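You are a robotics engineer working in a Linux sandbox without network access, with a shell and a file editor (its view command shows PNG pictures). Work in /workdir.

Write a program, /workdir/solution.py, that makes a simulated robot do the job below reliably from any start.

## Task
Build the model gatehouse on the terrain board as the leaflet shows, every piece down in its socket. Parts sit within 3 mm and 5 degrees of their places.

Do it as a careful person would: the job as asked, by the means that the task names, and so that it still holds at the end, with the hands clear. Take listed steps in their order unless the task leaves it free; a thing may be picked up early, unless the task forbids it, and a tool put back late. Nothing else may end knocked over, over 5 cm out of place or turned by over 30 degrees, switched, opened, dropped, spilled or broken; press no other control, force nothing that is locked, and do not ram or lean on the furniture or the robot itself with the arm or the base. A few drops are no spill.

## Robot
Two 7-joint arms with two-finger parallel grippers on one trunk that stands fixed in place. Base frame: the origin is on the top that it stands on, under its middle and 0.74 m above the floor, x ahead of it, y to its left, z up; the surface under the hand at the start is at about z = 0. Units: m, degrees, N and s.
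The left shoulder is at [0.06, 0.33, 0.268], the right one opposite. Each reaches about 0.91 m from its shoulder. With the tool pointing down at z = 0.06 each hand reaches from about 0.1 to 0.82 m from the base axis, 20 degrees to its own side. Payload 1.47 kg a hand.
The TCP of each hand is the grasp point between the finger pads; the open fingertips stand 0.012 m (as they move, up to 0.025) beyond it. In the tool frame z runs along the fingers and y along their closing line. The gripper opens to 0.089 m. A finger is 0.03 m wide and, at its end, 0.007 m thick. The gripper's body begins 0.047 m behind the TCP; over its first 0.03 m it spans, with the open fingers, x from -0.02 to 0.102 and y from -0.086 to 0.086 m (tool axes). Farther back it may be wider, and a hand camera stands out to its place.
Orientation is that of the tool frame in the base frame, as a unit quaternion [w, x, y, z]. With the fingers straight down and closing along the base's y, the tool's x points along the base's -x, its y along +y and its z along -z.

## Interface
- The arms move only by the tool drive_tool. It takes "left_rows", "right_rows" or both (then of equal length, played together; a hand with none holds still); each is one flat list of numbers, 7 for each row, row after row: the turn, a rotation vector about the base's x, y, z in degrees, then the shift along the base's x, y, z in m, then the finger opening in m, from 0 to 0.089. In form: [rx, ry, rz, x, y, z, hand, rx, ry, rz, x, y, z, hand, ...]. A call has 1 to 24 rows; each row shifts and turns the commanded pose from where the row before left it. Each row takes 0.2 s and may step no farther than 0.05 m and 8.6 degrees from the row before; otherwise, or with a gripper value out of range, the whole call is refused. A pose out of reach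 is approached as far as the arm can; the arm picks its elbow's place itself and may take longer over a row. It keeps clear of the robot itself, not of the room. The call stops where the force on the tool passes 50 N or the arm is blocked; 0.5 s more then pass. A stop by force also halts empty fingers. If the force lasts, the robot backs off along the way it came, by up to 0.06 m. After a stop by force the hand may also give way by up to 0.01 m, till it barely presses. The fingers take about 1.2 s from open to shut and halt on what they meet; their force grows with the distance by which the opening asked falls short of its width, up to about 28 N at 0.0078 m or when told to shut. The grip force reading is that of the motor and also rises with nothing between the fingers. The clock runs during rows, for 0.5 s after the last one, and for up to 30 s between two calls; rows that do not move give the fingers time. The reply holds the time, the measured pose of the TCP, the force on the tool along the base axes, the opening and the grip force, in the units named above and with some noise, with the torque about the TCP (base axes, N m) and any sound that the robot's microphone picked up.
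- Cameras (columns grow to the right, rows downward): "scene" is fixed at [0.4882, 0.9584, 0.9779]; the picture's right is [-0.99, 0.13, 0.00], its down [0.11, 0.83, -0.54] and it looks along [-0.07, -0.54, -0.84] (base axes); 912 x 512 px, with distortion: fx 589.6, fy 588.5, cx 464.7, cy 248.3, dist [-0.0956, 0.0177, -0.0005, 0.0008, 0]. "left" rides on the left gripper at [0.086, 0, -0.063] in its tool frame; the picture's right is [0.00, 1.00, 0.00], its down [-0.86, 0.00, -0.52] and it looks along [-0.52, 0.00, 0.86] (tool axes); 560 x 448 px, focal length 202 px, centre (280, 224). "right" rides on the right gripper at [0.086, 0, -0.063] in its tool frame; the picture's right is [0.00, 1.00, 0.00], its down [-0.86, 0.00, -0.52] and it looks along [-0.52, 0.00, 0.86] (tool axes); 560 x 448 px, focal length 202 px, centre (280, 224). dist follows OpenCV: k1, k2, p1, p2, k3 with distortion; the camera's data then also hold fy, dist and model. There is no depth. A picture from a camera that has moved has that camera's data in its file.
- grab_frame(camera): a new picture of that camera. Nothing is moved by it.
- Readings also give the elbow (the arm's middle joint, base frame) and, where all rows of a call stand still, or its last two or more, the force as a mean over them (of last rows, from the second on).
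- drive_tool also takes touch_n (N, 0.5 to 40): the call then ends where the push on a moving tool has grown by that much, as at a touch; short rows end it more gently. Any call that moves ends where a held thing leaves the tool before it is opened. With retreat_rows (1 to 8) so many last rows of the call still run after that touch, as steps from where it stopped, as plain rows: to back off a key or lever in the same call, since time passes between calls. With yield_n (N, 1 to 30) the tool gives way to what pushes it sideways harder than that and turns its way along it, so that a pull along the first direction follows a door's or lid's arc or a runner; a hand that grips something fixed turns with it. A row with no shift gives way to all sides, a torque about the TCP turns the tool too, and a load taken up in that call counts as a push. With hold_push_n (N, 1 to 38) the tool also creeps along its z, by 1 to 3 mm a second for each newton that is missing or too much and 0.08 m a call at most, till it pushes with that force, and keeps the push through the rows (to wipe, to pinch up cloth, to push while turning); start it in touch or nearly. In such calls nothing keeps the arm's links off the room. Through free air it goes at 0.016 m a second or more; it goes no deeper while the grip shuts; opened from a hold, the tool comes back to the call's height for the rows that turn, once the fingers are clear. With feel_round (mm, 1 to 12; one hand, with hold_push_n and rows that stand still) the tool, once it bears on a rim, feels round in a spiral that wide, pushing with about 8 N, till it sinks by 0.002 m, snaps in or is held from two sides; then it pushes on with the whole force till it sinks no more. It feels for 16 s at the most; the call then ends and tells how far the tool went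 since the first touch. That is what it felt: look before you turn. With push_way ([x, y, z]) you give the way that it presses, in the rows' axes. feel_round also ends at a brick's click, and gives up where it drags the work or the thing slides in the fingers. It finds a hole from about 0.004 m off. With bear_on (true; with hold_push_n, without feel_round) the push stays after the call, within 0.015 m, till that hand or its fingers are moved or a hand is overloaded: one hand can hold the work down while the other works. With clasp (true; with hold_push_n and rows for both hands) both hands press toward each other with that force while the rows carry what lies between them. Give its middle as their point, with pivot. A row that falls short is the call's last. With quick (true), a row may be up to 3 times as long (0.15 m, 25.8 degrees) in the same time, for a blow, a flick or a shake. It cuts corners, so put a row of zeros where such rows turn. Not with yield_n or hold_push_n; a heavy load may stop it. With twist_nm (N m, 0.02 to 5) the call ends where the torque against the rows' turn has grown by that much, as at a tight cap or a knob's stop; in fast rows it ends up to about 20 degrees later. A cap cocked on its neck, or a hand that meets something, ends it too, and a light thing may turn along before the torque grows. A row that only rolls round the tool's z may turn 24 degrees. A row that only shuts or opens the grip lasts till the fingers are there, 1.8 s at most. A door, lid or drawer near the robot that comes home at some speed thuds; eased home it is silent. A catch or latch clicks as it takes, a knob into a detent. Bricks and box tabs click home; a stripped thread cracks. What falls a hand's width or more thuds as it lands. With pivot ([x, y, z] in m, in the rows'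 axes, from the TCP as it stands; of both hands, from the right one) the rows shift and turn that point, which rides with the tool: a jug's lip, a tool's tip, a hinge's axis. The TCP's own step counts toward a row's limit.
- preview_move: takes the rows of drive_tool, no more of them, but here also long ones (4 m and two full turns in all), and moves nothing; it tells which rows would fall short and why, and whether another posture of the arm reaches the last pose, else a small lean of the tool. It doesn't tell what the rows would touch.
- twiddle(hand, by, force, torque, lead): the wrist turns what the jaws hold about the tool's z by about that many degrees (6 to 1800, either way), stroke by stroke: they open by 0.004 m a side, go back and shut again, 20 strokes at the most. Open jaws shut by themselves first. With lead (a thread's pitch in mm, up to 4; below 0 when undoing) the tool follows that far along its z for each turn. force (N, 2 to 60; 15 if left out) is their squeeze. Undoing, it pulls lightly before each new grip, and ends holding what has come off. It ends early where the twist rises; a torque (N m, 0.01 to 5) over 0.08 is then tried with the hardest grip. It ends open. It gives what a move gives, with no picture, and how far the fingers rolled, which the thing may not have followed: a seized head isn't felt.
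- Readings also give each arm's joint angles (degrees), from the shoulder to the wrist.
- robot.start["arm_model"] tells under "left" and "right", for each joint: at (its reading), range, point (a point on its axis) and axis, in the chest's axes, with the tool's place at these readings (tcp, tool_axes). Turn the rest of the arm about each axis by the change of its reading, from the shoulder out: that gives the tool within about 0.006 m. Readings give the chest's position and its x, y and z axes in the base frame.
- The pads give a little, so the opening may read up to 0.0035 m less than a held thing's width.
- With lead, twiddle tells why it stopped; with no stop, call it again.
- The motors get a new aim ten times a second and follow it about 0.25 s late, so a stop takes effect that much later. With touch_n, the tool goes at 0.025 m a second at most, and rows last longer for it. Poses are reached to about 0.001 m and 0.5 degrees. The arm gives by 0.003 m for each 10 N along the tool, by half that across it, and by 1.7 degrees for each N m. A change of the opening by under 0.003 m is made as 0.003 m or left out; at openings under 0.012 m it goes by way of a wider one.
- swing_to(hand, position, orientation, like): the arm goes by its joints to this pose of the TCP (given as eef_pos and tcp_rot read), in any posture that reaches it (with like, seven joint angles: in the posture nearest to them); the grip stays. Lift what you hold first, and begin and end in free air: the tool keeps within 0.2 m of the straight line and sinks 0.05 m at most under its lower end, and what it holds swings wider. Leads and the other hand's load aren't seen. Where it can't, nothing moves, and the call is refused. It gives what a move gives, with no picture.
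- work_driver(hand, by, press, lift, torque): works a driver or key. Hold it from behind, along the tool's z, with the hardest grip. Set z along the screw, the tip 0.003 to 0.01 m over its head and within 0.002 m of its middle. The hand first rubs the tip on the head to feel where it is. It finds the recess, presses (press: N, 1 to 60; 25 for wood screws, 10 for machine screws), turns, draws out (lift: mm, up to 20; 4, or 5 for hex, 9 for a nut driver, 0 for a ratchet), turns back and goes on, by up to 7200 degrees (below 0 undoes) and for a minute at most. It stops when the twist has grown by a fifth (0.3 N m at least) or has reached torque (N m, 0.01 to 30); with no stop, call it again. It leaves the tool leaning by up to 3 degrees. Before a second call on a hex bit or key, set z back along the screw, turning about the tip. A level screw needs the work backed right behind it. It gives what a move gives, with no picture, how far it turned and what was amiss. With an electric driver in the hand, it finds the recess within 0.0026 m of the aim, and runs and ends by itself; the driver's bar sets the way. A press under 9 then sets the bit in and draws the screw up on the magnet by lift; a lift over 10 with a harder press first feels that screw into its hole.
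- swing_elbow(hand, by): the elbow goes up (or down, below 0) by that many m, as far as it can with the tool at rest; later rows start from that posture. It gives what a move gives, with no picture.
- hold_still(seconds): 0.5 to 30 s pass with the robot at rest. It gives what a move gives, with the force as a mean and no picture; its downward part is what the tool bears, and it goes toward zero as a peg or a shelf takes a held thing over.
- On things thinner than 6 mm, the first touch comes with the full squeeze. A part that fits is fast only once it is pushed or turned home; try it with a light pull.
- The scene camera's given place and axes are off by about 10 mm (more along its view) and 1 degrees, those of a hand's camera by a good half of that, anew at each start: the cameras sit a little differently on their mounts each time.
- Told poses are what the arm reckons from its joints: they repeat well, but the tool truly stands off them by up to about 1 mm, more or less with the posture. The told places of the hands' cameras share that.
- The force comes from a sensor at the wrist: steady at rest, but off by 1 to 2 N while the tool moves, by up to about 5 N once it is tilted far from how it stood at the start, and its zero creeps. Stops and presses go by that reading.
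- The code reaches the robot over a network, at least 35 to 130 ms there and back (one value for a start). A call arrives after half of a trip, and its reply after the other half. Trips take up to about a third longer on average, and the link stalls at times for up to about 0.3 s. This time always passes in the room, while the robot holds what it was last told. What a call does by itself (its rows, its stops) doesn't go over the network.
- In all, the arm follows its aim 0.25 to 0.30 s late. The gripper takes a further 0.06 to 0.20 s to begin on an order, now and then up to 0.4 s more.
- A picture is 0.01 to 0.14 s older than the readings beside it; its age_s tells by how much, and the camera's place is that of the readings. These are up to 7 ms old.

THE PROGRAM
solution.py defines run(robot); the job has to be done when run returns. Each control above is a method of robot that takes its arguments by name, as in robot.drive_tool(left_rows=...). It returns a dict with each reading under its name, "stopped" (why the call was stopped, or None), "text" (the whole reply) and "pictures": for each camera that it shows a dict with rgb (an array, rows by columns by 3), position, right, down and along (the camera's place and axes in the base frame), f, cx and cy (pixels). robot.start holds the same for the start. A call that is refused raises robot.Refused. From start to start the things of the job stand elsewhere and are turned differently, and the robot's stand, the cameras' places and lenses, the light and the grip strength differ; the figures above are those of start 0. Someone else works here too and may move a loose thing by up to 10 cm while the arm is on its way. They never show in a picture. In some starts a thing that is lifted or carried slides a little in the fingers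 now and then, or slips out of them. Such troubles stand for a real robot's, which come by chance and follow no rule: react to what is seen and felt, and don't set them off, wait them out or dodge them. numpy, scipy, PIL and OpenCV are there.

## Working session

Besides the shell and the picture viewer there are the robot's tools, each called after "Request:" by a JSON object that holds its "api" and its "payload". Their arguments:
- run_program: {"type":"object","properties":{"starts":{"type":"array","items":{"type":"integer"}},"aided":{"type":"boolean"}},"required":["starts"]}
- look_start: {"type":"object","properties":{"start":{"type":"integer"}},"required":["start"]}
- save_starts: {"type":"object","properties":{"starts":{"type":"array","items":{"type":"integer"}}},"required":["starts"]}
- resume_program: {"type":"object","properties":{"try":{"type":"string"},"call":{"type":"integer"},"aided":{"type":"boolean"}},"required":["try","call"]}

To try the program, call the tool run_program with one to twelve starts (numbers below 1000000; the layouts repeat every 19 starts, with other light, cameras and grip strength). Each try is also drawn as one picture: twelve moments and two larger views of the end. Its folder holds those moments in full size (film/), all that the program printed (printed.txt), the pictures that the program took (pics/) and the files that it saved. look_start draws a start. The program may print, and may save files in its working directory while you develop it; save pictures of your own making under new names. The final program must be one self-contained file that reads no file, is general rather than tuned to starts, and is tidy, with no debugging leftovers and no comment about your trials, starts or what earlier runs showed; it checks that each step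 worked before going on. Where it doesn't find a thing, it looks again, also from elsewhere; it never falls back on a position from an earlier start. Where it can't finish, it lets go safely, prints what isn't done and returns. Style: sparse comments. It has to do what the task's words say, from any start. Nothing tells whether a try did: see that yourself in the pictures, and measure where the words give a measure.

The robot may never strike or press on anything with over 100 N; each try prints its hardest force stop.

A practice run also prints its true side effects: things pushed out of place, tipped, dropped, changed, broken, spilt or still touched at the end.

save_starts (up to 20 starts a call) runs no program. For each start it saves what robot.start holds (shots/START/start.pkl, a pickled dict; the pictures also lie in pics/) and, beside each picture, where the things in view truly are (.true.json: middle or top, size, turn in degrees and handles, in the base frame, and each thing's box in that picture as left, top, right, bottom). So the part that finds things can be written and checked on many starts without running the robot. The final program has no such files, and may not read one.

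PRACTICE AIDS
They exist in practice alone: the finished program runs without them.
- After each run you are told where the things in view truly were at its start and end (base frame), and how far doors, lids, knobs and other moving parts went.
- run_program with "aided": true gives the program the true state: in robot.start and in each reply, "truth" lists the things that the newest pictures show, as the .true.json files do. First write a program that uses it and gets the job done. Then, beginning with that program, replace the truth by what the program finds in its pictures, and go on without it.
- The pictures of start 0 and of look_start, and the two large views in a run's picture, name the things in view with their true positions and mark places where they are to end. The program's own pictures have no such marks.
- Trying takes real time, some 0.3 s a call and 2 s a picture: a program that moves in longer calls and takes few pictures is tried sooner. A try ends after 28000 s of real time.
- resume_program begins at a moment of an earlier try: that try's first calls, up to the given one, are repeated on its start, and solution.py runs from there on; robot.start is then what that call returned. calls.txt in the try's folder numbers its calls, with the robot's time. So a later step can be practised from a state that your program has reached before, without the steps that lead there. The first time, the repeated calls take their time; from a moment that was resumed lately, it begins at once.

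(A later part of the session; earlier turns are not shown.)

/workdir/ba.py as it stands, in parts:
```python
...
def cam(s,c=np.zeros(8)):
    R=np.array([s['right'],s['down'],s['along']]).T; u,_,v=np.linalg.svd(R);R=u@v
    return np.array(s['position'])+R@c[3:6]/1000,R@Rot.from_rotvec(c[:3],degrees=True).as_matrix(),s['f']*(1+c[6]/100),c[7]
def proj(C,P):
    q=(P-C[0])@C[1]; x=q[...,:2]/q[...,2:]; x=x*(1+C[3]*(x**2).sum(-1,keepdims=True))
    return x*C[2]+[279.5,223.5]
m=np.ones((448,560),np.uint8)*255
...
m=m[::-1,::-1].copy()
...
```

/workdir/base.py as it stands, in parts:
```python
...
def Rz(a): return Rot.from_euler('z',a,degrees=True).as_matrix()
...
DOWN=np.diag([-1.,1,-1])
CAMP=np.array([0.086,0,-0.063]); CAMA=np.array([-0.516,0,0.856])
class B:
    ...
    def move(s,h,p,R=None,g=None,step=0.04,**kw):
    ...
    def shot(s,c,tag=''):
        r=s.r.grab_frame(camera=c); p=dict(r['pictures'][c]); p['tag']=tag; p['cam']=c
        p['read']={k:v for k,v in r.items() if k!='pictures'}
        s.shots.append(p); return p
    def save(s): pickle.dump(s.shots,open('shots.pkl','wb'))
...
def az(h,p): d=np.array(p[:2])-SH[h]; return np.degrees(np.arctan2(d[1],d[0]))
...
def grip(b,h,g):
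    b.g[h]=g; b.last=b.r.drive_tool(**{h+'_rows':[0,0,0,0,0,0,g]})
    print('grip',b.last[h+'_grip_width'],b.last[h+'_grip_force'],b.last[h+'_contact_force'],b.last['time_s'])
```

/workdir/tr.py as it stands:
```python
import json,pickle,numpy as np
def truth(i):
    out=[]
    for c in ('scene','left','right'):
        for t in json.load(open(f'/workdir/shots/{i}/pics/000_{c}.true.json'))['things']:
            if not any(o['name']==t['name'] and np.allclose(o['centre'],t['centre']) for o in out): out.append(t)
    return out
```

View /workdir/v/board_right.png

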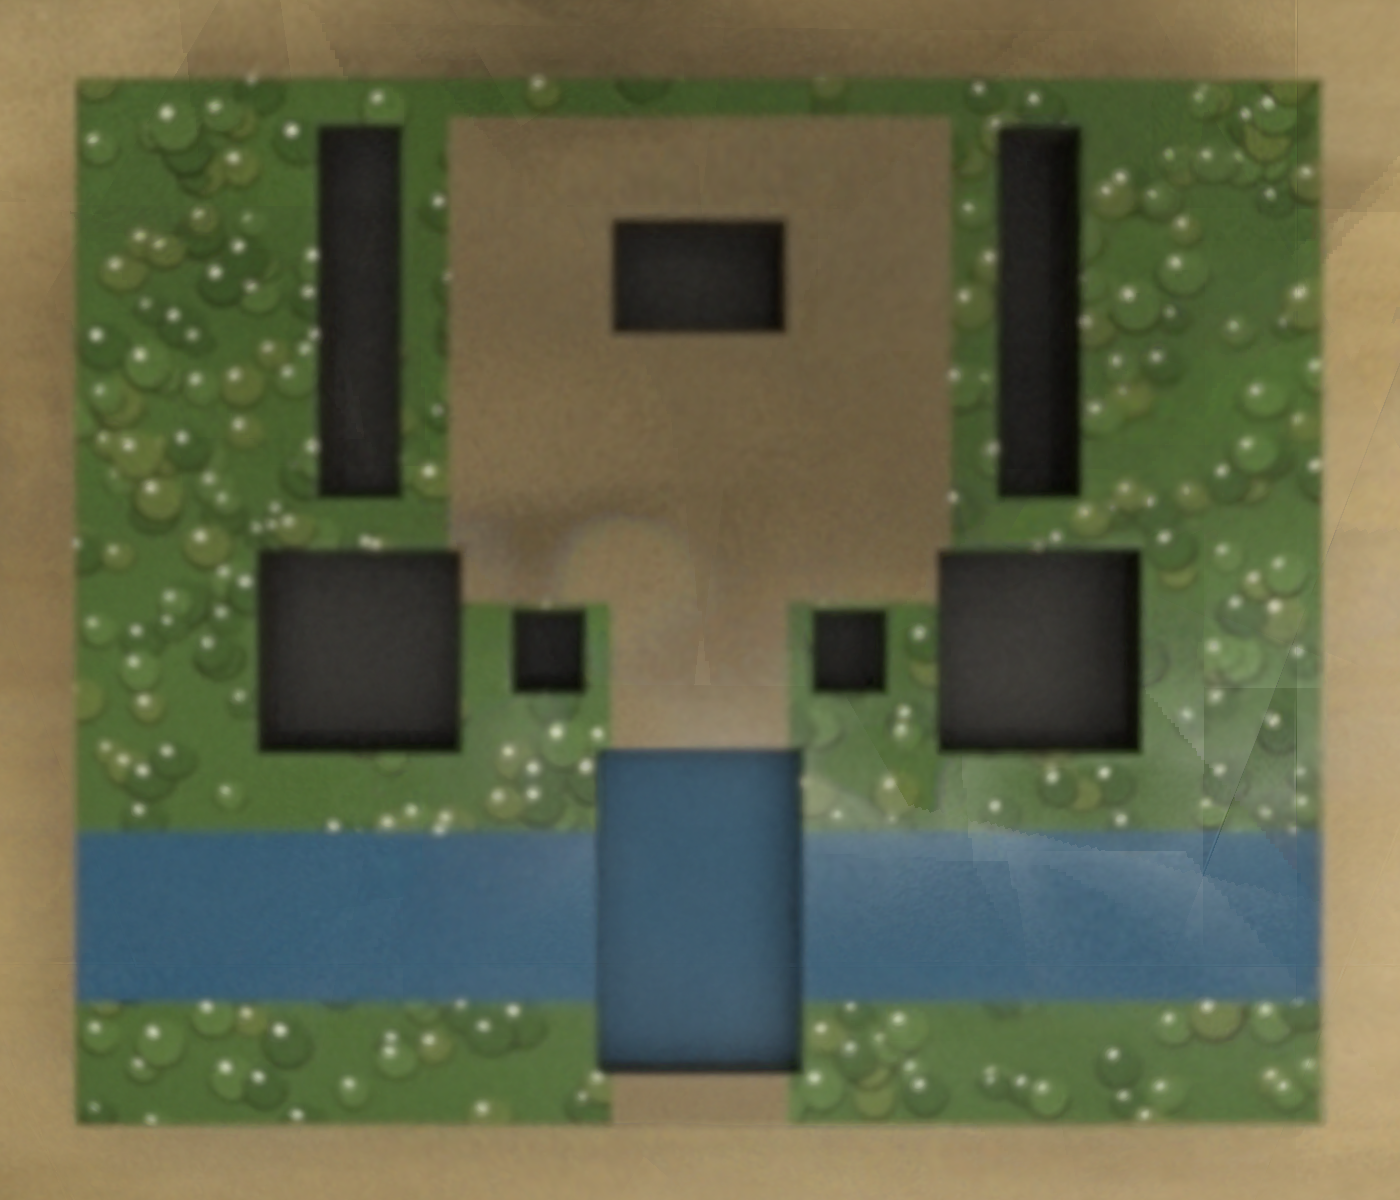

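```bash
cd /workdir; cat > cu.py <<'E'
from ba import *
cal=pickle.load(open('cal8.pkl','rb'))
P={'grey':(.339,.254),'batt':(.499,.226),'banner':(.295,.396),'roof':(.357,-.39),'chest':(.498,-.161),'arch':(.112,.081),'port':(.156,.243),'beige':(.385,-.268),'wall':(.51,-.305),'bridge':(.143,-.217)}
out=[]
for n,(x,y) in P.items():
    L=[]
    for s in S:
        C=cam(s,cal[s['cam']][0]);p=np.array([x,y,.03]);d=np.linalg.norm(p-C[0]);uv=proj(C,p)
        if (p-C[0])@C[1][:,2]>0.05 and 50<uv[0]<510 and 40<uv[1]<300 and m[int(uv[1]),int(uv[0])]: L.append((d,s,C))
    L.sort(key=lambda a:a[0])
    for d,s,C in L[:3]:
        a=(np.array([x,y,.03])-C[0])/d; r=np.cross(a,[0,0,1]);r/=np.linalg.norm(r);dn=np.cross(a,r)
        u,v=np.meshgrid(np.linspace(-.052,.052,300),np.linspace(-.052,.052,300))
        uv=proj(C,np.array([x,y,.03])+u[...,None]*r+v[...,None]*dn).astype(np.float32)
        out.append(cv2.remap(s['rgb'],uv[...,0],uv[...,1],cv2.INTER_LANCZOS4)[...,::-1])
im=np.vstack([np.hstack(out[k:k+6]) for k in range(0,30,6)])
cv2.imwrite('v/a.png',(255*(im/255.)**.7).astype(np.uint8))
E
python3 cu.py
```

```text
Traceback (most recent call last):
  File "/workdir/cu.py", line 16, in <module>
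    im=np.vstack([np.hstack(out[k:k+6]) for k in range(0,30,6)])
ValueError: all the input array dimensions except for the concatenation axis must match exactly, but along dimension 1, the array at index 0 has size 1800 and the array at index 4 has size 600
```

View /workdir/v/a.png

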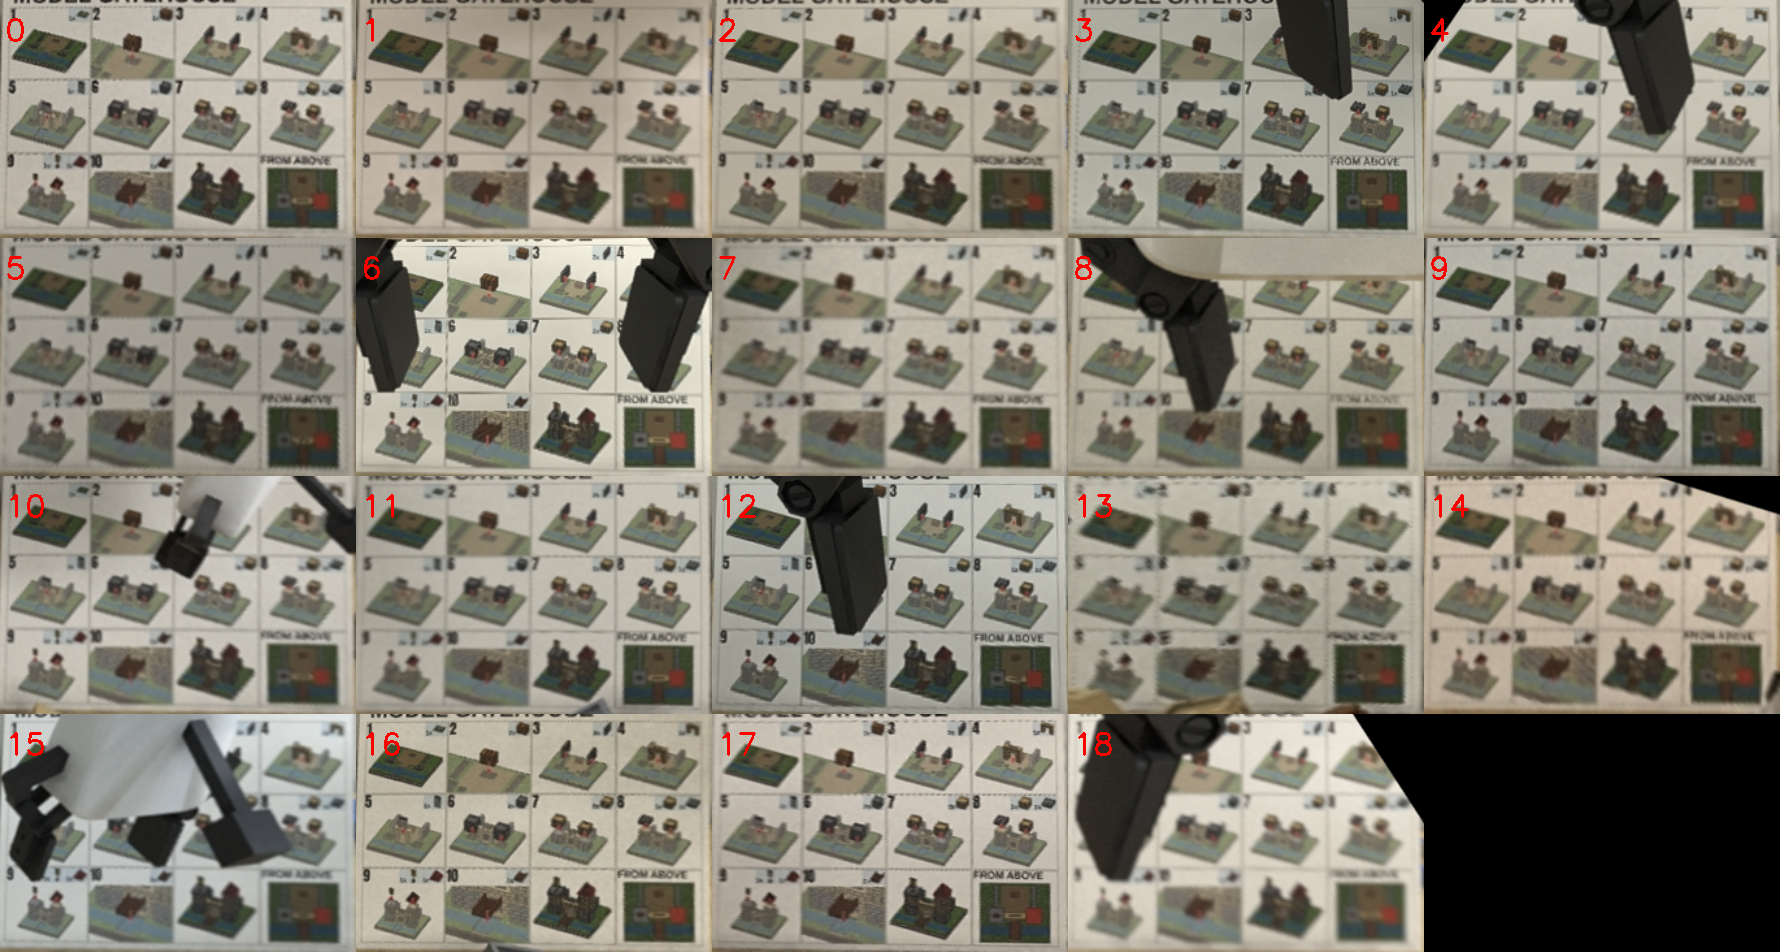

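```bash
cd /workdir; sed -i 's/^im=np.vstack/out+=[out[0]*0]*(30-len(out))\nim=np.vstack/' cu.py; python3 cu.py && echo ok
```

```text
ok
```

View /workdir/v/a.png

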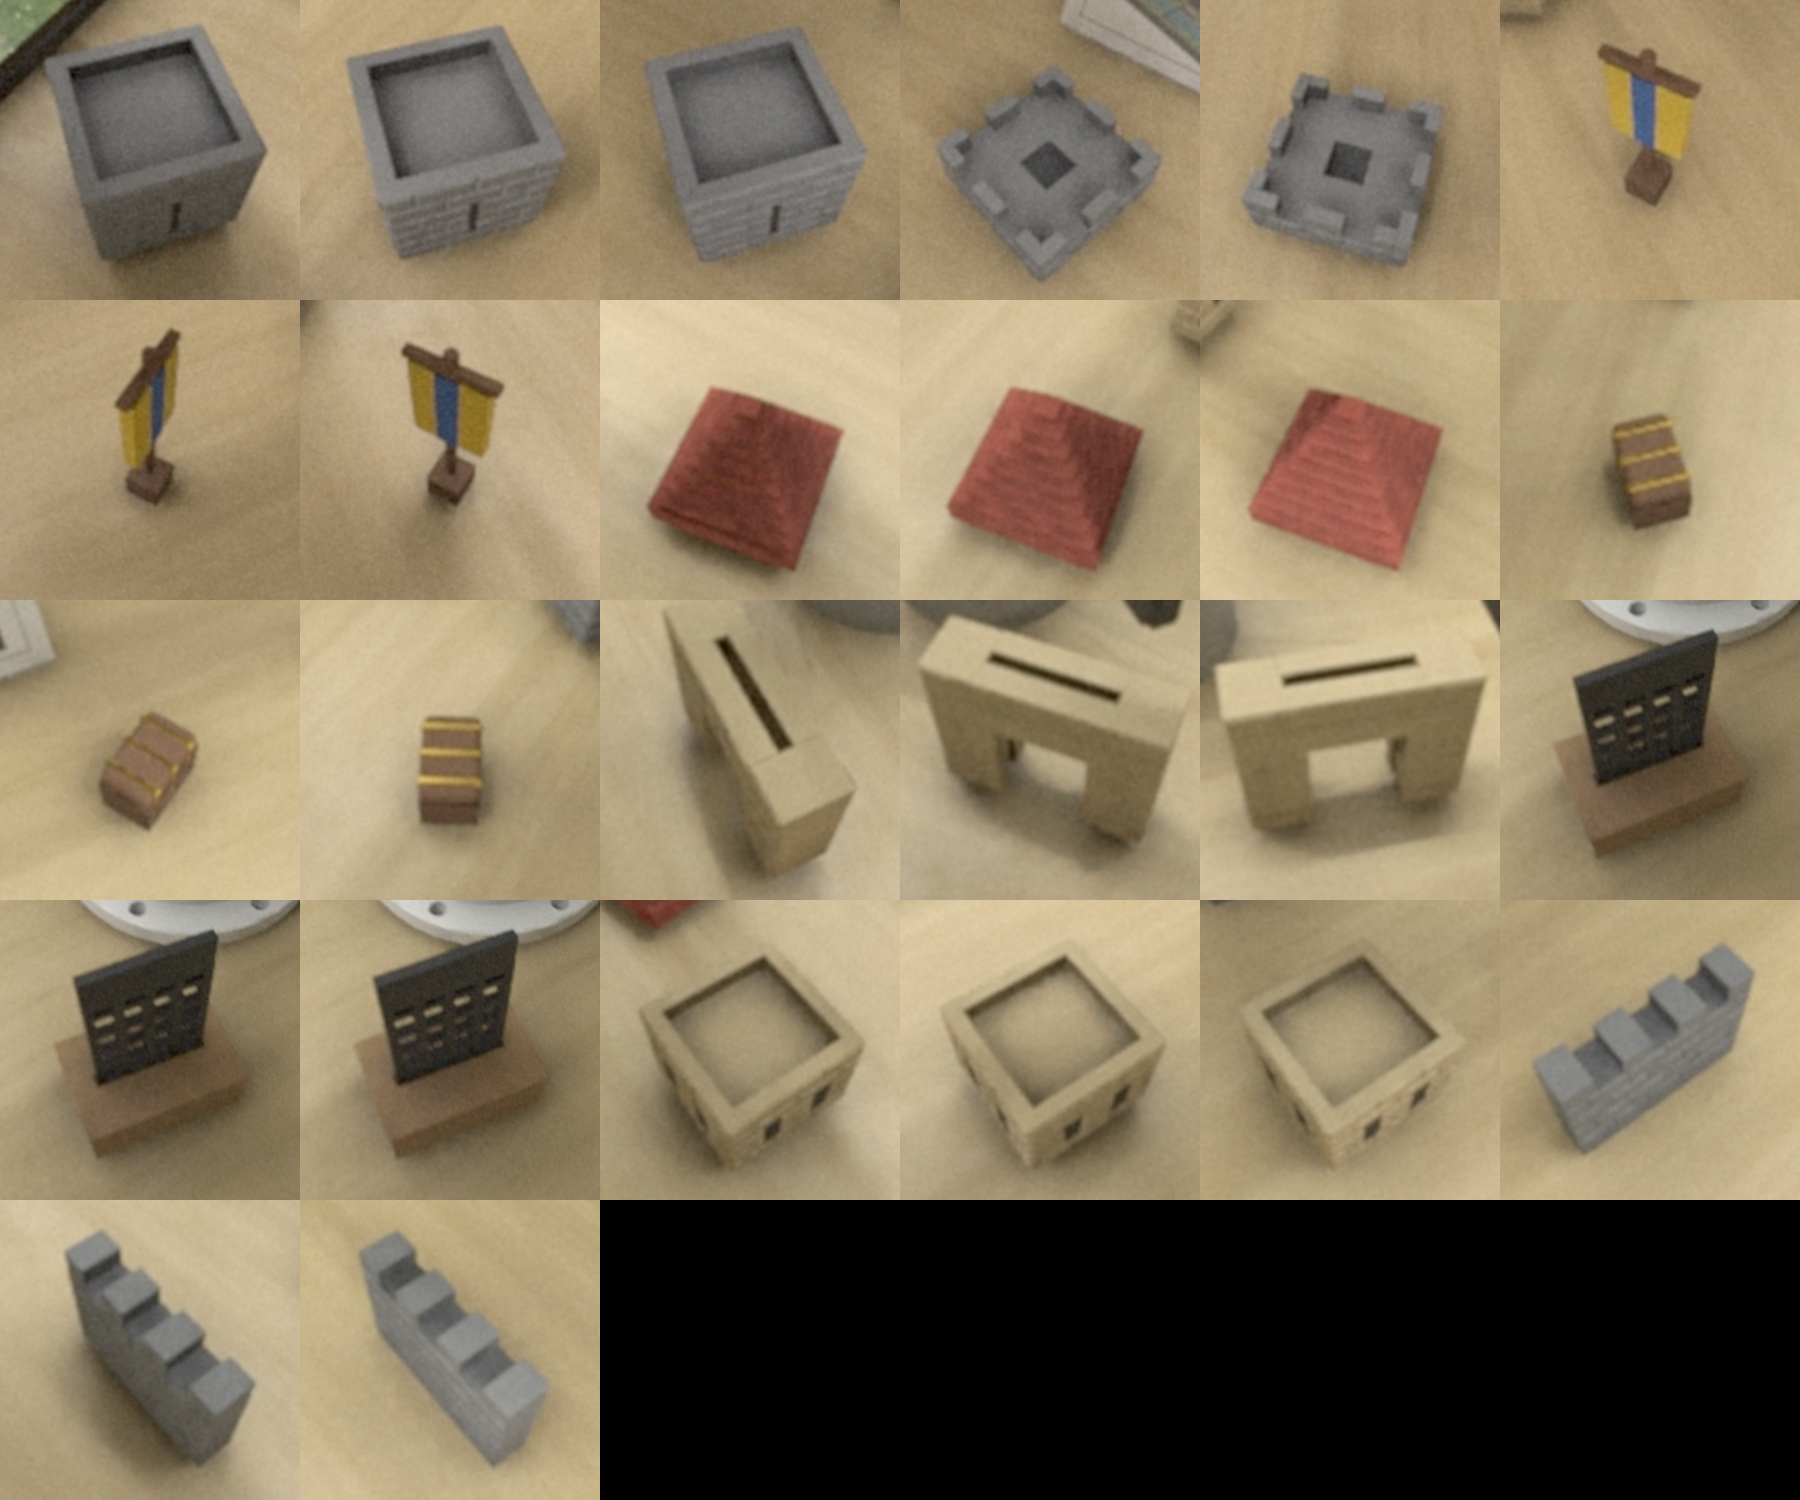

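```bash
cd /workdir; python3 -c "
from tr import *
import pickle
SH=np.array([[.06,.33],[.06,-.33]])
for i in range(19):
    T=truth(i); s=''
    b=[t for t in T if t['name']=='terrain board']
    if b: s+='B%s '%np.round(np.linalg.norm(SH-b[0]['centre'][:2],axis=1),2)
    for t in T:
        if t['name'] in('terrain board','gatehouse leaflet','masking tape','slotted block'):continue
        p=np.array(t['centre'][:2]);d=np.linalg.norm(SH-p,axis=1)
        ok=(d>.25)&(d<.68)
        if d.min()<.2 or not ok.any() or np.linalg.norm(p)<.17: s+=' | %s %s d%s'%(t['name'].split()[-1][:5] if 'storey' not in t['name'] else t['name'][:5],p,np.round(d,2))
    P=np.array([t['centre'][:2] for t in T if t['name'] not in('terrain board','gatehouse leaflet','slotted block')]);D=np.linalg.norm(P[:,None]-P,axis=-1)+np.eye(len(P))
    print(i,'gap %.3f'%D.min(),s)
"
```

```text
0 gap 0.093  | roof [0.129 0.146] d[0.2  0.48] | wall [0.063 0.068] d[0.26 0.4 ]
1 gap 0.059  | beige [0.047 0.18 ] d[0.15 0.51] | banne [0.232 0.383] d[0.18 0.73] | bridg [0.119 0.025] d[0.31 0.36] | chest [0.098 0.08 ] d[0.25 0.41]
2 gap 0.073 B[0.26 0.73]  | beige [0.129 0.222] d[0.13 0.56] | battl [0.136 0.495] d[0.18 0.83]
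3 gap 0.074 B[0.32 0.56]  | beige [ 0.158 -0.04 ] d[0.38 0.31] | roof [ 0.192 -0.273] d[0.62 0.14] | wall [ 0.078 -0.095] d[0.43 0.24] | chest [ 0.004 -0.132] d[0.47 0.21]
4 gap 0.086  | beige [0.13  0.073] d[0.27 0.41] | battl [0.14  0.453] d[0.15 0.79]
5 gap 0.082  | grey  [0.108 0.164] d[0.17 0.5 ] | beige [0.034 0.475] d[0.15 0.81]
6 gap 0.082 B[0.38 0.46]  | grey  [0.149 0.203] d[0.16 0.54] | beige [ 0.092 -0.145] d[0.48 0.19] | beige [ 0.106 -0.064] d[0.4  0.27] | banne [0.278 0.376] d[0.22 0.74] | portc [0.208 0.3  ] d[0.15 0.65]
7 gap 0.066 B[0.72 0.34]  | grey  [ 0.165 -0.245] d[0.58 0.14] | battl [0.153 0.044] d[0.3  0.39] | arch [ 0.02  -0.183] d[0.51 0.15] | bridg [ 0.806 -0.549] d[1.15 0.78]
8 gap 0.112 B[0.38 0.46]  | banne [0.295 0.396] d[0.24 0.76] | arch [0.112 0.081] d[0.25 0.41] | portc [0.156 0.243] d[0.13 0.58] | bridg [ 0.143 -0.217] d[0.55 0.14]
9 gap 0.074 B[0.27 0.63]  | grey  [0.246 0.442] d[0.22 0.79] | banne [0.191 0.524] d[0.23 0.86] | wall [0.092 0.433] d[0.11 0.76]
10 gap 0.072 B[0.31 0.47]  | grey  [0.23  0.361] d[0.17 0.71] | beige [ 0.075 -0.101] d[0.43 0.23] | roof [-0.013  0.128] d[0.21 0.46] | wall [ 0.109 -0.021] d[0.35 0.31] | bridg [ 0.288 -0.32 ] d[0.69 0.23]
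11 gap 0.077 B[0.57 0.53]  | beige [0.826 0.17 ] d[0.78 0.91] | beige [ 0.801 -0.082] d[0.85 0.78] | banne [ 0.103 -0.03 ] d[0.36 0.3 ] | arch [ 0.024 -0.205] d[0.54 0.13] | wall [ 0.143 -0.179] d[0.52 0.17] | wall [ 0.862 -0.033] d[0.88 0.86] | chest [0.698 0.014] d[0.71 0.72]
12 gap 0.068 B[0.46 0.38]  | beige [0.206 0.416] d[0.17 0.76] | beige [ 0.229 -0.426] d[0.77 0.19] | banne [0.212 0.348] d[0.15 0.69] | arch [0.303 0.353] d[0.24 0.72] | wall [0.189 0.23 ] d[0.16 0.57]
13 gap 0.063 B[0.46 0.38]  | grey  [0.217 0.328] d[0.16 0.68] | beige [ 0.291 -0.355] d[0.72 0.23] | banne [0.228 0.39 ] d[0.18 0.74] | wall [ 0.219 -0.392] d[0.74 0.17]
14 gap 0.074 B[0.27 0.63]  | roof [ 0.179 -0.186] d[0.53 0.19] | arch [0.219 0.427] d[0.19 0.77]
15 gap 0.083 B[0.27 0.52]  | grey  [0.136 0.531] d[0.21 0.86] | grey  [ 0.064 -0.191] d[0.52 0.14] | banne [0.176 0.328] d[0.12 0.67] | arch [0.259 0.333] d[0.2  0.69] | portc [0.273 0.44 ] d[0.24 0.8 ]
16 gap 0.061 B[0.32 0.56]  | roof [0.007 0.164] d[0.17 0.5 ] | bridg [ 0.113 -0.074] d[0.41 0.26] | chest [0.115 0.084] d[0.25 0.42]
17 gap 0.068 B[0.38 0.46]  | arch [0.241 0.26 ] d[0.19 0.62] | portc [0.281 0.374] d[0.23 0.74]
18 gap 0.090 B[0.46 0.38]  | banne [0.17  0.243] d[0.14 0.58] | bridg [ 0.258 -0.337] d[0.7 0.2] | chest [ 0.14  -0.409] d[0.74 0.11]
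```

```bash
cd /workdir; cat > kin.py <<'E'
import numpy as np
from scipy.spatial.transform import Rotation
SHOULDER = {'left': np.array([0.06, 0.33, 0.268]), 'right': np.array([0.06, -0.33, 0.268])}
JOINT_SIGN = {'left': np.array([-1, 1, -1, 1, -1, 1, -1]), 'right': np.ones(7)}
LIMITS = np.radians([[-175, -116, -175, -3, -175, -95, -175], [175, 118, 175, 181, 175, 178, 175]])
UPPER = np.array([0.0525, 0, 0.293])
FORE = np.array([-0.0775, 0, 0.3425])
WRIST = np.array([-0.076, 0, 0.247])

def rot(axis, angle):
    angle = np.asarray(angle, float)
    i, j = (axis + 1) % 3, (axis + 2) % 3
    R = np.zeros(angle.shape + (3, 3))
    R[..., axis, axis] = 1
    R[..., i, i] = R[..., j, j] = np.cos(angle)
    R[..., j, i] = np.sin(angle)
    R[..., i, j] = -R[..., j, i]
    return R

def pose(p=(0, 0, 0), R=np.eye(3)):
    p, R = np.asarray(p, float), np.asarray(R, float)
    T = np.zeros(np.broadcast_shapes(p.shape[:-1], R.shape[:-2]) + (4, 4))
    T[..., :3, :3], T[..., :3, 3], T[..., 3, 3] = R, p, 1
    return T

def wrap(a):
    return (a + np.pi) % (2 * np.pi) - np.pi

def unit(v):
    return v / np.maximum(np.linalg.norm(v, axis=-1, keepdims=True), 1e-12)

def link_frames(hand, q):
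    offsets = (SHOULDER[hand], (0, 0, 0), (0, 0, 0), UPPER, FORE, (0, 0, 0), WRIST)
    frames, T = [], np.eye(4)
    for i, offset in enumerate(offsets):
        T = T @ pose(offset, rot(1 if i % 2 else 2, q[..., i] + (np.pi if i == 6 else 0)))
        frames.append(T)
    return np.stack(frames, -3)

def postures(hand, T, step=4):
    """Joint solutions for a tool pose, swept over the last joint."""
    R, reach = T[:3, :3], T[:3, 3] - SHOULDER[hand]
    side = R.T @ np.cross([0, 0, 1], reach)
    q7 = wrap(np.arctan2(side[0], side[1]) + np.pi + np.radians(np.arange(-180, 180, step)))
    q7 = np.tile(q7, 2)
    branch = np.repeat([1, -1], len(q7) // 2)
    R6 = R @ rot(2, -q7 - np.pi)
    w = reach - R6 @ WRIST
    d = np.linalg.norm(w, axis=1)
    a, b = np.linalg.norm(UPPER), np.linalg.norm(FORE)
    bend = (d * d - a * a - b * b) / (2 * a * b)
    q4 = np.arccos(np.clip(bend, -1, 1)) + np.arctan2(UPPER[0], UPPER[2]) - np.arctan2(FORE[0], FORE[2])
    local = unit(FORE + rot(1, -q4) @ UPPER)
    w, y6 = unit(w), R6[..., 1]
    along = (w * y6).sum(1)
    u = unit(y6 - along[:, None] * w)
    lean = -local[:, 2] * along / (local[:, 0] * np.sqrt(1 - along ** 2) + 1e-12)
    across = branch * np.sqrt(np.maximum(1 - lean ** 2, 0))
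    z4 = local[:, 2:] * w + local[:, :1] * (lean[:, None] * u + across[:, None] * np.cross(w, u))
    x4 = unit(w - local[:, 2:] * z4) * np.sign(local[:, :1])
    R4 = np.stack([x4, np.cross(z4, x4), z4], -1)
    R3, Rw = R4 @ rot(1, -q4), R4.transpose(0, 2, 1) @ R6
    q = np.stack([np.arctan2(R3[:, 1, 2], R3[:, 0, 2]), np.arccos(np.clip(R3[:, 2, 2], -1, 1)),
                  np.arctan2(R3[:, 2, 1], -R3[:, 2, 0]), q4, np.arctan2(-Rw[:, 0, 1], Rw[:, 1, 1]),
                  np.arctan2(-Rw[:, 2, 0], Rw[:, 2, 2]), q7], 1)
    q = q[(np.abs(bend) < 1) & (np.abs(lean) <= 1)]
    mirrored = q.copy()
    mirrored[:, :3] = wrap(q[:, :3] * [1, -1, 1] + [np.pi, 0, np.pi])
    q = np.vstack([q, mirrored])
    return q[((q > LIMITS[0]) & (q < LIMITS[1])).all(1)]
E
python3 -c "
from kin import *
import pickle,time
S=pickle.load(open('runs/004_start8/shots.pkl','rb'))
import re
L=open('runs/004_start8/printed.txt').read().splitlines();E=[]
for l in L:
    m=re.match(r'(\w+) \[(.*?)\] (\S+) (\S+) err \[(.*?)\] (\[.*\])',l)
    if not m: continue
    h=m[1];p=np.array(m[2].split(),float)+np.array(m[5].split(),float)/1000;q=np.radians(eval(m[6]))*JOINT_SIGN[h]
    T=link_frames(h,q)[-1];E.append(T[:3,3]-p)
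print(np.mean(E,0),np.std(E,0))
T=pose([0.3,0.1,0.1],rot(2,1.)@np.diag([-1,1,-1]))
t=time.time();Q=postures('left',T);print(time.time()-t,len(Q),np.abs(link_frames('left',Q)[:,-1]-T).max())
print(np.degrees(Q[np.argsort(np.abs(Q[:,2])+abs(Q[:,4]))[:5]]).round(1))
"
```

```text
[-4.36590164e-05  4.42808870e-05 -3.39075389e-04] [0.00037028 0.00030828 0.00031883]
0.0006644725799560547 122 7.459588502456427e-13
[[-43.8 -13.8   0.  154.9  -0.   38.9  78.9]
 [-57.1 -14.2  13.8 154.9   5.3  39.   74.9]
 [-30.5 -14.2 -13.8 154.9  -5.3  39.   82.9]
 [-18.3 -15.3 -26.5 154.7 -10.7  39.5  86.9]
 [-69.2 -15.3  26.5 154.7  10.7  39.5  70.9]]
```

```bash
cd /workdir; cat > ex.py <<'E'
def getq(b,h): return np.radians(b.last[h+'_joint angles'])*JOINT_SIGN[h]
def swing(b,h,p,R):
    Q=postures(h,pose(p,R),2); q0=getq(b,h)
    c=np.abs(Q[:,2])+.5*np.abs(Q[:,4])+5*np.maximum(0,np.abs(Q[:,6])-2.9); q=Q[c.argmin()]
    n=int(np.ceil(np.max(np.abs(q-q0)/np.radians([50,50,50,50,90,90,400]))))
    t0=b.last['time_s']
    for i in range(1,n+1):
        qi=q0+(q-q0)*i/n;T=link_frames(h,qi)[-1];u=Rot.from_matrix(T[:3,:3]).as_quat()
        try: b.last=b.r.swing_to(hand=h,position=T[:3,3].tolist(),orientation=u[[3,0,1,2]].tolist(),like=np.degrees(qi*JOINT_SIGN[h]).tolist())
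        except b.r.Refused as e: print('REFUSED',h,p,e);return False
    print('sw',h,np.round(p,3),'dq',np.round(np.degrees(np.abs(q-q0).max())),n,'t %.1f'%(b.last['time_s']-t0),'err',np.round((b.pose(h)[0]-p)*1000,1),np.round(np.degrees(getq(b,h)-q),1),b.last['stopped'])
    return True
def tip(w): return 0.025-0.013*(w/0.089)**2
E
cat base.py kin.py ex.py > solution.py; cat >> solution.py <<'E'
def run(robot):
    b=B(robot)
    park={'left':[0.3,0.6,0.3],'right':[0.3,-0.6,0.3]}
    for h in park: swing(b,h,park[h],DOWN)
    h='right'
    swing(b,h,[0.22,-0.55,0.06],Rz(90)@DOWN)
    for w in (0.089,0.075,0.06,0.045,0.03,0.015,0.0):
        grip(b,h,w); b.shot(h,'open%.3f'%w)
        b.move(h,[0.22,-0.55,0.03]); b.move(h,[0.22,-0.55,0.0],step=0.002,touch_n=3)
        print('TOUCH',w,b.last[h+'_eef_pos'],b.last[h+'_contact_force'],b.last['stopped'])
        b.move(h,[0.22,-0.55,0.06])
    grip(b,h,0.089); swing(b,h,park[h],DOWN)
    # name,x,y,yaw of closing axis-90,width,tip z
    P={'right':[('grey',.503,-.036,146,.052,.045),('beige',.385,-.268,1,.052,.035),('roof',.357,-.39,-167,.057,.004),('wall',.51,-.305,177-90,.016,.036),('chest',.498,-.161,-58,.022,.014),('arch',.112,.081,-90,.022,.055),('port',.156,.243,-101,.004,.07)],
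       'left':[('batt',.499,.226,77+90,.057,.010),('banner',.295,.396,-55,.004,.062),('bridge',.143,-.217,79-90,.04,.004)]}
    for h,o,s in (('right','left',1),('left','right',-1)):
        RV=np.array([[0,0,1],[s,0,0],[0,s,0]]).T*1.; RV=np.array([[0,0,1],[-s,0,0],[0,-s,0]],float).T
        if np.linalg.det(RV)<0: RV[:,1]*=-1
        C=np.array([0.4,0,0.33])
        swing(b,h,C,Rz(180)@DOWN); swing(b,o,C+[0,s*.3,0]-RV@CAMP,RV)
        if h=='right':
            for w in (0.089,0.052,0.016):
                grip(b,h,w)
                for yaw in (0,90,180,270):
                    swing(b,h,C-[0,0,0.09],Rz(yaw)@DOWN); b.shot(o,'gripper%d_%.3f'%(yaw,w))
        for n,x,y,yaw,w,z in P[h]:
            swing(b,o,park[o],DOWN)
            if abs(wrap(np.radians(az(h,(x,y))-180-yaw)))>np.pi/2 and n not in('arch',): yaw+=180
            if n=='arch': yaw=-90
            if n=='port': yaw=79
            R=Rz(yaw)@DOWN; g=min(.089,w+.03); grip(b,h,g)
            if not swing(b,h,[x,y,0.25],R) or not swing(b,h,[x,y,0.13],R): continue
            b.shot(h,'pre'+n)
            b.move(h,[x,y,z+tip(w)],R,step=.02); grip(b,h,0); b.shot(h,'grip'+n); b.move(h,[x,y,0.2],R); b.shot(h,'held'+n)
            swing(b,h,C,Rz(180)@DOWN)
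            swing(b,o,C+[0,s*.2,-.04]-RV@CAMP,RV); swing(b,o,C+[0,s*.095,-.04]-RV@CAMP,RV)
            for a in (180,90,270):
                swing(b,h,C,Rz(a)@DOWN); b.shot(o,'side%s%d'%(n,a))
            swing(b,o,C+[0,s*.2,-.04]-RV@CAMP,RV); swing(b,o,park[o],DOWN)
            swing(b,h,[x,y,0.25],R); b.move(h,[x,y,z+tip(w)+.03],R); b.move(h,[x,y,z+tip(w)],R,step=.005,touch_n=5); grip(b,h,g); b.move(h,[x,y,0.25],R)
        swing(b,h,park[h],DOWN)
    b.save()
E
```

```text
(no output)
```

Request:
{"api": "run_program", "payload": {"starts": [8], "aided": true}}

```text
start 8: the program ran to its end; ended at 604 s after 344 calls; force stops 36, the hardest at 302 N; side effects: none; picture: runs/005_start8/film.png
truly, at the start (base frame, m): grey tower storey middle [0.339, 0.254, 0.029], turned -39.0 degrees; grey tower storey middle [0.503, -0.036, 0.029], turned 146.0 degrees; beige tower storey middle [0.277, 0.537, 0.024], turned -118.0 degrees; beige tower storey middle [0.385, -0.268, 0.024], turned 1.0 degrees; beige tower storey middle [0.484, 0.074, 0.024], turned 24.0 degrees; battlement middle [0.499, 0.226, 0.015], turned 77.0 degrees; yellow banner middle [0.295, 0.396, 0.039], turned -55.0 degrees; red roof middle [0.357, -0.39, 0.029], turned -167.0 degrees; gate arch middle [0.112, 0.081, 0.035], turned -90.0 degrees; portcullis middle [0.156, 0.243, 0.044], turned -101.0 degrees; curtain wall middle [0.456, 0.401, 0.027], turned -116.0 degrees; curtain wall middle [0.51, -0.305, 0.027], turned 177.0 degrees; wooden bridge middle [0.143, -0.217, 0.009], turned 79.0 degrees; treasure chest middle [0.498, -0.161, 0.014], turned -58.0 degrees; gatehouse leaflet middle [0.669, 0.062, 0.133], turned -90.0 degrees; terrain board middle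 [0.315, 0.05, 0.011], turned -90.0 degrees
truly, at the end (base frame, m): grey tower storey middle [0.293, 0.271, 0.029], turned -36.0 degrees; grey tower storey middle [0.526, -0.032, 0.029], turned 161.0 degrees; beige tower storey middle [0.277, 0.537, 0.024], turned -118.0 degrees; beige tower storey middle [0.477, -0.072, 0.026], turned 29.0 degrees; beige tower storey middle [0.551, 0.091, 0.024], turned -21.0 degrees; battlement middle [0.439, 0.31, 0.015], turned 171.0 degrees; yellow banner middle [0.293, 0.4, 0.039], turned -55.0 degrees; red roof middle [0.321, -0.491, 0.029], turned 176.0 degrees; gate arch middle [0.113, 0.081, 0.035], turned -90.0 degrees; portcullis middle [0.156, 0.243, 0.044], turned -101.0 degrees; curtain wall middle [0.464, 0.49, 0.027], turned -160.0 degrees; curtain wall middle [0.51, -0.304, 0.027], turned 177.0 degrees; wooden bridge middle [0.143, -0.217, 0.009], turned 79.0 degrees; treasure chest middle [0.498, -0.161, 0.014], turned -58.0 degrees; sanding block middle [0.63, -0.56, 0.015], turned -100.0 degrees
.3, 117.9, -0.1, 66.4, 0.5] 533.2
sw right [ 0.3 -0.6  0.3] dq 133.0 2 t 4.3 err [-0.2 -0.1  0.1] [-0.1  0.   0.1 -0.  -0.  -0.  -0. ] None
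grip 0.0336 0.0 [0.3, -0.2, 0.2] 539.1
sw left [0.295 0.396 0.25 ] dq 71.0 1 t 2.1 err [-0.2  0.6 -0.2] [-1.6 -0.2  1.3  0.2  1.  -0.1 -0.9] None
sw left [0.295 0.396 0.13 ] dq 24.0 1 t 1.3 err [-0.1  0.  -0.1] [-0.2 -0.1  0.2  0.   0.2 -0.  -0.1] None
left [0.295 0.396 0.087] err [ 0.     -0.0002  0.0004] [-15.3, -32.8, -0.5, 171.9, -0.4, 40.9, -70.4] 543.8
grip 0.0053 22.4 [0.1, -0.1, 0.4] 545.4
left [0.295 0.396 0.2  ] err [-0.0005  0.0001 -0.0005] [-15.6, -46.9, -0.1, 159.5, -0.1, 67.4, -70.7] 546.7
sw left [0.4  0.   0.33] dq 115.0 2 t 4.0 err [ 0.  -0.9  0. ] [ 5.6 -0.  -5.7  0.1 -0.  -0.2  0. ] None
sw right [ 0.4   -0.137  0.204] dq 166.0 2 t 7.2 err [-0.7  0.1 -0. ] [  97.5  -97.9  -97.    19.   146.3  137.3 -143.8] None
sw right [ 0.4   -0.032  0.204] dq 144.0 2 t 6.7 err [-0.7 -0.2  0.5] [ -81.7   34.9   87.9   18.5  132.9  108.7 -146.1] None
sw left [0.4  0.   0.33] dq 6.0 1 t 0.8 err [ 0.  -0.2  0. ] [ 5.7 -0.1 -5.7  0.1 -0.  -0.2  0.1] None
sw left [0.4  0.   0.33] dq 90.0 1 t 2.6 err [ 0.1 -0.1 -0.3] [ 6.2 -0.  -6.   0.1 -0.3 -0.2 -0.1] None
sw left [0.4  0.   0.33] dq 180.0 1 t 4.4 err [ 0.   0.2 -0.1] [ 9.7 -0.1 -9.6  0.1 -0.2 -0.2  0.2] None
sw right [ 0.4   -0.137  0.204] dq 150.0 2 t 3.0 err [ 0.2 -0.1 -0.5] [ -85.9   37.4   82.    21.6  118.6  125.8 -123.2] None
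sw right [ 0.3 -0.6  0.3] dq 247.0 3 t 5.4 err [  40.3  269.9 -276.9] [ -24.1   49.4   48.4   14.    13.7  -18.  -129.1] stopped (right hand): the force on the tool passed its limit at 57 N (the readings are from after the stop); the commanded pose is now the measured one
sw left [0.295 0.396 0.25 ] dq 204.0 2 t 5.6 err [ 0.   0.3 -0.1] [-1.6 -0.1  1.2  0.1  1.  -0.1 -1.3] None
left [0.295 0.396 0.117] err [-0.0008 -0.0007 -0.0005] [-13.3, -38.4, -2.7, 169.4, -2.2, 49.3, -69.2] 587.8
left [0.295 0.396 0.087] err [0.0001 0.0001 0.0004] [-13.3, -32.9, -3.0, 172.0, -2.6, 40.7, -69.1] 589.6
grip 0.0341 0.1 [0.4, -0.2, 0.7] 590.8
left [0.295 0.396 0.25 ] err [0.0003 0.0005 0.0001] [-13.5, -48.1, -1.7, 151.8, -1.3, 76.2, -69.1] 592.4
sw right [ 0.3 -0.6  0.3] dq 129.0 1 t 3.3 err [-0.2  0.3 -0.3] [-0.  -0.2 -0.1  0.3 -0.  -0.3  0.1] None
grip 0.0701 0.0 [0.3, 0.1, 0.2] 597.1
REFUSED left [0.143, -0.217, 0.25] it found no way there; nothing moved
sw left [0.3 0.6 0.3] dq 131.0 2 t 4.2 err [-0.1  0.2  0.4] [-0.6 -0.2  0.5  0.2  0.1 -0.2 -0.2] None
```

```bash
cd /workdir; grep -E "TOUCH" runs/005_start8/printed.txt | cut -c1-130; grep -n -E "^sw|REFUSED" runs/005_start8/printed.txt | head -34 | cut -c1-190; grep -E "^grip" runs/005_start8/printed.txt | awk '$3>5' | cut -c1-60
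```

```text
TOUCH 0.089 [0.2201, -0.5499, 0.0122] [0.7, -0.2, 0.6] stopped in row 11 (right hand): the force on the tool changed by as much as
TOUCH 0.075 [0.2204, -0.5511, 0.0172] [-0.5, 0.4, 1.3] stopped in row 9 (right hand): the force on the tool changed by as much as 
TOUCH 0.06 [0.2201, -0.5506, 0.0211] [0.4, 0.0, 0.6] stopped in row 6 (right hand): the force on the tool changed by as much as wa
TOUCH 0.045 [0.2202, -0.5497, 0.0236] [0.4, 0.1, 0.8] stopped in row 5 (right hand): the force on the tool changed by as much as w
TOUCH 0.03 [0.2204, -0.5498, 0.0249] [0.5, -0.1, 0.9] stopped in row 4 (right hand): the force on the tool changed by as much as w
TOUCH 0.015 [0.2202, -0.5497, 0.0252] [0.5, 0.1, 0.3] stopped in row 4 (right hand): the force on the tool changed by as much as w
TOUCH 0.0 [0.2193, -0.5502, 0.0243] [0.2, 0.1, 0.7] stopped in row 5 (right hand): the force on the tool changed by as much as was
1:sw left [0.3 0.6 0.3] dq 34.0 1 t 2.3 err [0.4 0.  0.1] [-0.5  0.1  0.3 -0.   0.1 -0.  -0.2] None
2:sw right [ 0.3 -0.6  0.3] dq 275.0 2 t 6.9 err [ 0.1 -0.1 -0.1] [-0.1  0.   0.2 -0.  -0.  -0.   0.2] None
3:sw right [ 0.22 -0.55  0.06] dq 96.0 1 t 2.7 err [ 0.3 -0.3 -0.5] [ 1.3  0.3 -1.4 -0.2 -1.1 -0.1  0.9] None
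47:sw right [ 0.3 -0.6  0.3] dq 94.0 1 t 2.6 err [-0.1  0.2  0.3] [-1.  -0.1  1.   0.2  0.1 -0.1 -0.1] None
48:sw right [0.4  0.   0.33] dq 94.0 2 t 3.5 err [-0.6  0.8  0.5] [-7.6 -0.1  7.7  0.1  0.1 -0.2  0.2] None
49:sw left [0.4   0.237 0.244] dq 282.0 1 t 7.1 err [ 0.4  0.  -0.2] [ 5.2 -0.1 -5.4 -0.1  0.3 -0.6 -0.5] None
51:sw right [0.4  0.   0.24] dq 180.0 1 t 4.3 err [-0.1  0.3 -0.1] [-9.2  0.3  9.3 -0.4 -0.2  0.4  0.2] None
52:sw right [0.4  0.   0.24] dq 270.0 1 t 6.1 err [-0.1 -0.1 -0.2] [-10.7   0.1  10.7  -0.1  -0.1   0.1   0.1] None
53:sw right [0.4  0.   0.24] dq 90.0 1 t 2.6 err [-0.2  0.1 -0.5] [-11.7   0.1  11.9  -0.1  -0.2   0.1   0.4] None
54:sw right [0.4  0.   0.24] dq 90.0 1 t 2.7 err [ 0.   0.  -0.2] [-12.7  -0.1  12.8   0.2  -0.2  -0.2   0.1] None
56:sw right [0.4  0.   0.24] dq 90.0 1 t 2.5 err [-0.4  0.2 -0.4] [-13.5   0.   13.7   0.   -0.4  -0.    0.5] None
57:sw right [0.4  0.   0.24] dq 270.0 1 t 6.1 err [-0.1  0.1 -0.4] [-14.5   0.   14.6   0.1  -0.1  -0.1  -0. ] None
58:sw right [0.4  0.   0.24] dq 90.0 1 t 2.6 err [-0.3  0.1  0.1] [-15.3   0.   15.4  -0.1  -0.1   0.1   0.1] None
59:sw right [0.4  0.   0.24] dq 90.0 1 t 2.6 err [-0.3  0.1 -0.3] [-16.    0.   16.1   0.   -0.2  -0.    0.2] None
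61:sw right [0.4  0.   0.24] dq 90.0 1 t 2.6 err [-0.3  0.  -0. ] [-16.7  -0.1  16.8   0.1   0.   -0.1   0.2] None
62:sw right [0.4  0.   0.24] dq 270.0 1 t 6.1 err [ 0.  -0.5 -0.2] [-17.   -0.2  17.    0.3   0.1  -0.3  -0.2] None
63:sw right [0.4  0.   0.24] dq 90.0 1 t 2.6 err [-0.1 -0.7 -0.5] [-17.6   0.1  17.6   0.    0.    0.2   0.1] None
64:sw right [0.4  0.   0.24] dq 90.0 1 t 2.6 err [ 0.1 -0.2 -0.1] [-18.2   0.   18.3   0.   -0.2  -0.    0.2] None
65:sw left [0.3 0.6 0.3] dq 281.0 1 t 6.3 err [ 0.4  0.2 -0.3] [ 1.2  0.1 -0.9 -0.  -0.5 -0.   0.5] None
67:sw right [ 0.503 -0.036  0.25 ] dq 113.0 1 t 3.2 err [ 0.2  0.  -0.1] [-2.4  0.1  2.5 -0.1 -0.4 -0.   0.4] None
68:sw right [ 0.503 -0.036  0.13 ] dq 18.0 1 t 1.1 err [-0.1  0.  -0.3] [-2.5  0.1  2.7 -0.  -0.9  0.1  0.7] None
72:sw right [0.4  0.   0.33] dq 23.0 1 t 1.5 err [-0.5  0.6  0.5] [-7.  -0.   7.  -0.1  0.1  0.1 -0.1] None
73:sw left [0.4   0.137 0.204] dq 166.0 2 t 7.1 err [-0.2  0.   0.2] [ -97.8  -97.9   97.2   18.6 -145.9  137.7  143.6] None
74:sw left [0.4   0.032 0.204] dq 144.0 2 t 6.6 err [-0.5  0.  -0.3] [  81.7   35.3  -87.6   18.5 -132.3  108.6  145.9] None
75:sw right [0.4  0.   0.33] dq 7.0 1 t 0.8 err [ 0.  -0.1 -0.2] [-7.   0.1  7.   0.   0.1 -0.  -0.1] None
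76:sw right [0.4  0.   0.33] dq 90.0 1 t 2.6 err [ 0.  -0.2 -0.4] [-8.7  0.1  8.7  0.   0.1 -0.  -0. ] None
77:sw right [0.4  0.   0.33] dq 180.0 1 t 4.4 err [ 0.  -0.2 -0.3] [-9.3 -0.1  9.2  0.2  0.2 -0.2  0.1] None
78:sw left [0.4   0.137 0.204] dq 150.0 2 t 3.3 err [-0.6  0.4 -0. ] [  86.5   39.9  -81.5   22.1 -114.2  125.   119.9] None
79:sw left [0.3 0.6 0.3] dq 244.0 3 t 4.8 err [  60.7 -352.9 -264. ] [ 30.5  61.9 -63.2  16.6 -11.  -26.3 155. ] stopped (left hand): the force on the tool passed its limit at 71 N (the read
80:sw right [ 0.503 -0.036  0.25 ] dq 113.0 1 t 3.0 err [ 0.  -0.2  0.3] [-1.6  0.   1.7 -0.1 -0.2  0.1 -0.1] None
85:sw left [0.3 0.6 0.3] dq 155.0 2 t 4.6 err [0. 0. 0.] [-0.1 -0.2 -0.   0.2  0.  -0.2 -0.3] None
87:sw right [ 0.385 -0.268  0.25 ] dq 58.0 1 t 2.1 err [ 0.1 -0.4  0.3] [-0.3  0.1  0.3 -0.1 -0.   0.  -0. ] None
88:sw right [ 0.385 -0.268  0.13 ] dq 23.0 1 t 1.2 err [-0.3  0.1  0.2] [-0.5  0.   0.6 -0.1 -0.   0.1  0.1] None
92:sw right [0.4  0.   0.33] dq 45.0 1 t 1.8 err [  6.2 -23.4  -9.2] [-6.8 -2.1  4.2  3.9 -0.  -1.6 -3.2] stopped (right hand): the held thing left the tool; the commanded pose is now the me
grip 0.0 19.3 [0.0, 0.0, 0.1] 41.3
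grip 0.0521 23.7 [0.0, 0.3, 0.5] 122.8
grip 0.0521 24.0 [0.1, 0.2, -0.1] 177.0
grip 0.0569 23.0 [-0.1, 0.5, 0.9] 231.3
grip 0.0161 24.1 [0.2, 0.4, 0.4] 287.2
grip 0.0221 23.9 [-0.5, 0.5, 0.2] 344.7
grip 0.0221 23.7 [-0.5, 0.2, 0.3] 402.5
grip 0.0 20.2 [0.4, 0.0, 0.3] 484.2
grip 0.0053 22.4 [0.1, -0.1, 0.4] 545.4
```

```bash
cd /workdir; grep -n -E "left the tool|REFUSED" runs/005_start8/printed.txt | cut -c1-150; cat > cu2.py <<'E'
from ba import *
from kin import *
from base import quat
cal=pickle.load(open('cal8.pkl','rb'))
S=pickle.load(open('runs/005_start8/shots.pkl','rb'))
out=[]
for s in S:
    if not s['tag'].startswith('side') or s['tag'].endswith('270'): continue
    C=cam(s,cal[s['cam']][0]); u,v=np.meshgrid(np.linspace(-.045,.045,360),np.linspace(0.01,-.08,360))
    uv=proj(C,np.stack([.4+u,u*0,.33+v],-1)).astype(np.float32)
    im=cv2.remap(s['rgb'],uv[...,0],uv[...,1],cv2.INTER_LANCZOS4)[...,::-1].copy(); cv2.putText(im,s['tag'],(3,350),0,.5,(0,0,255)); out.append(im)
print(len(out))
out+=[out[0]*0]*(-len(out)%5)
im=np.vstack([np.hstack(out[k:k+5]) for k in range(0,len(out),5)])
cv2.imwrite('v/a.png',(255*(im/255.)**.7).astype(np.uint8))
E
python3 cu2.py
```

```text
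92:sw right [0.4  0.   0.33] dq 45.0 1 t 1.8 err [  6.2 -23.4  -9.2] [-6.8 -2.1  4.2  3.9 -0.  -1.6 -3.2] stopped (right hand): the held thing left th
188:REFUSED right [0.156, 0.243, 0.25] it found no way there; nothing moved
234:REFUSED left [0.143, -0.217, 0.25] it found no way there; nothing moved
16
```

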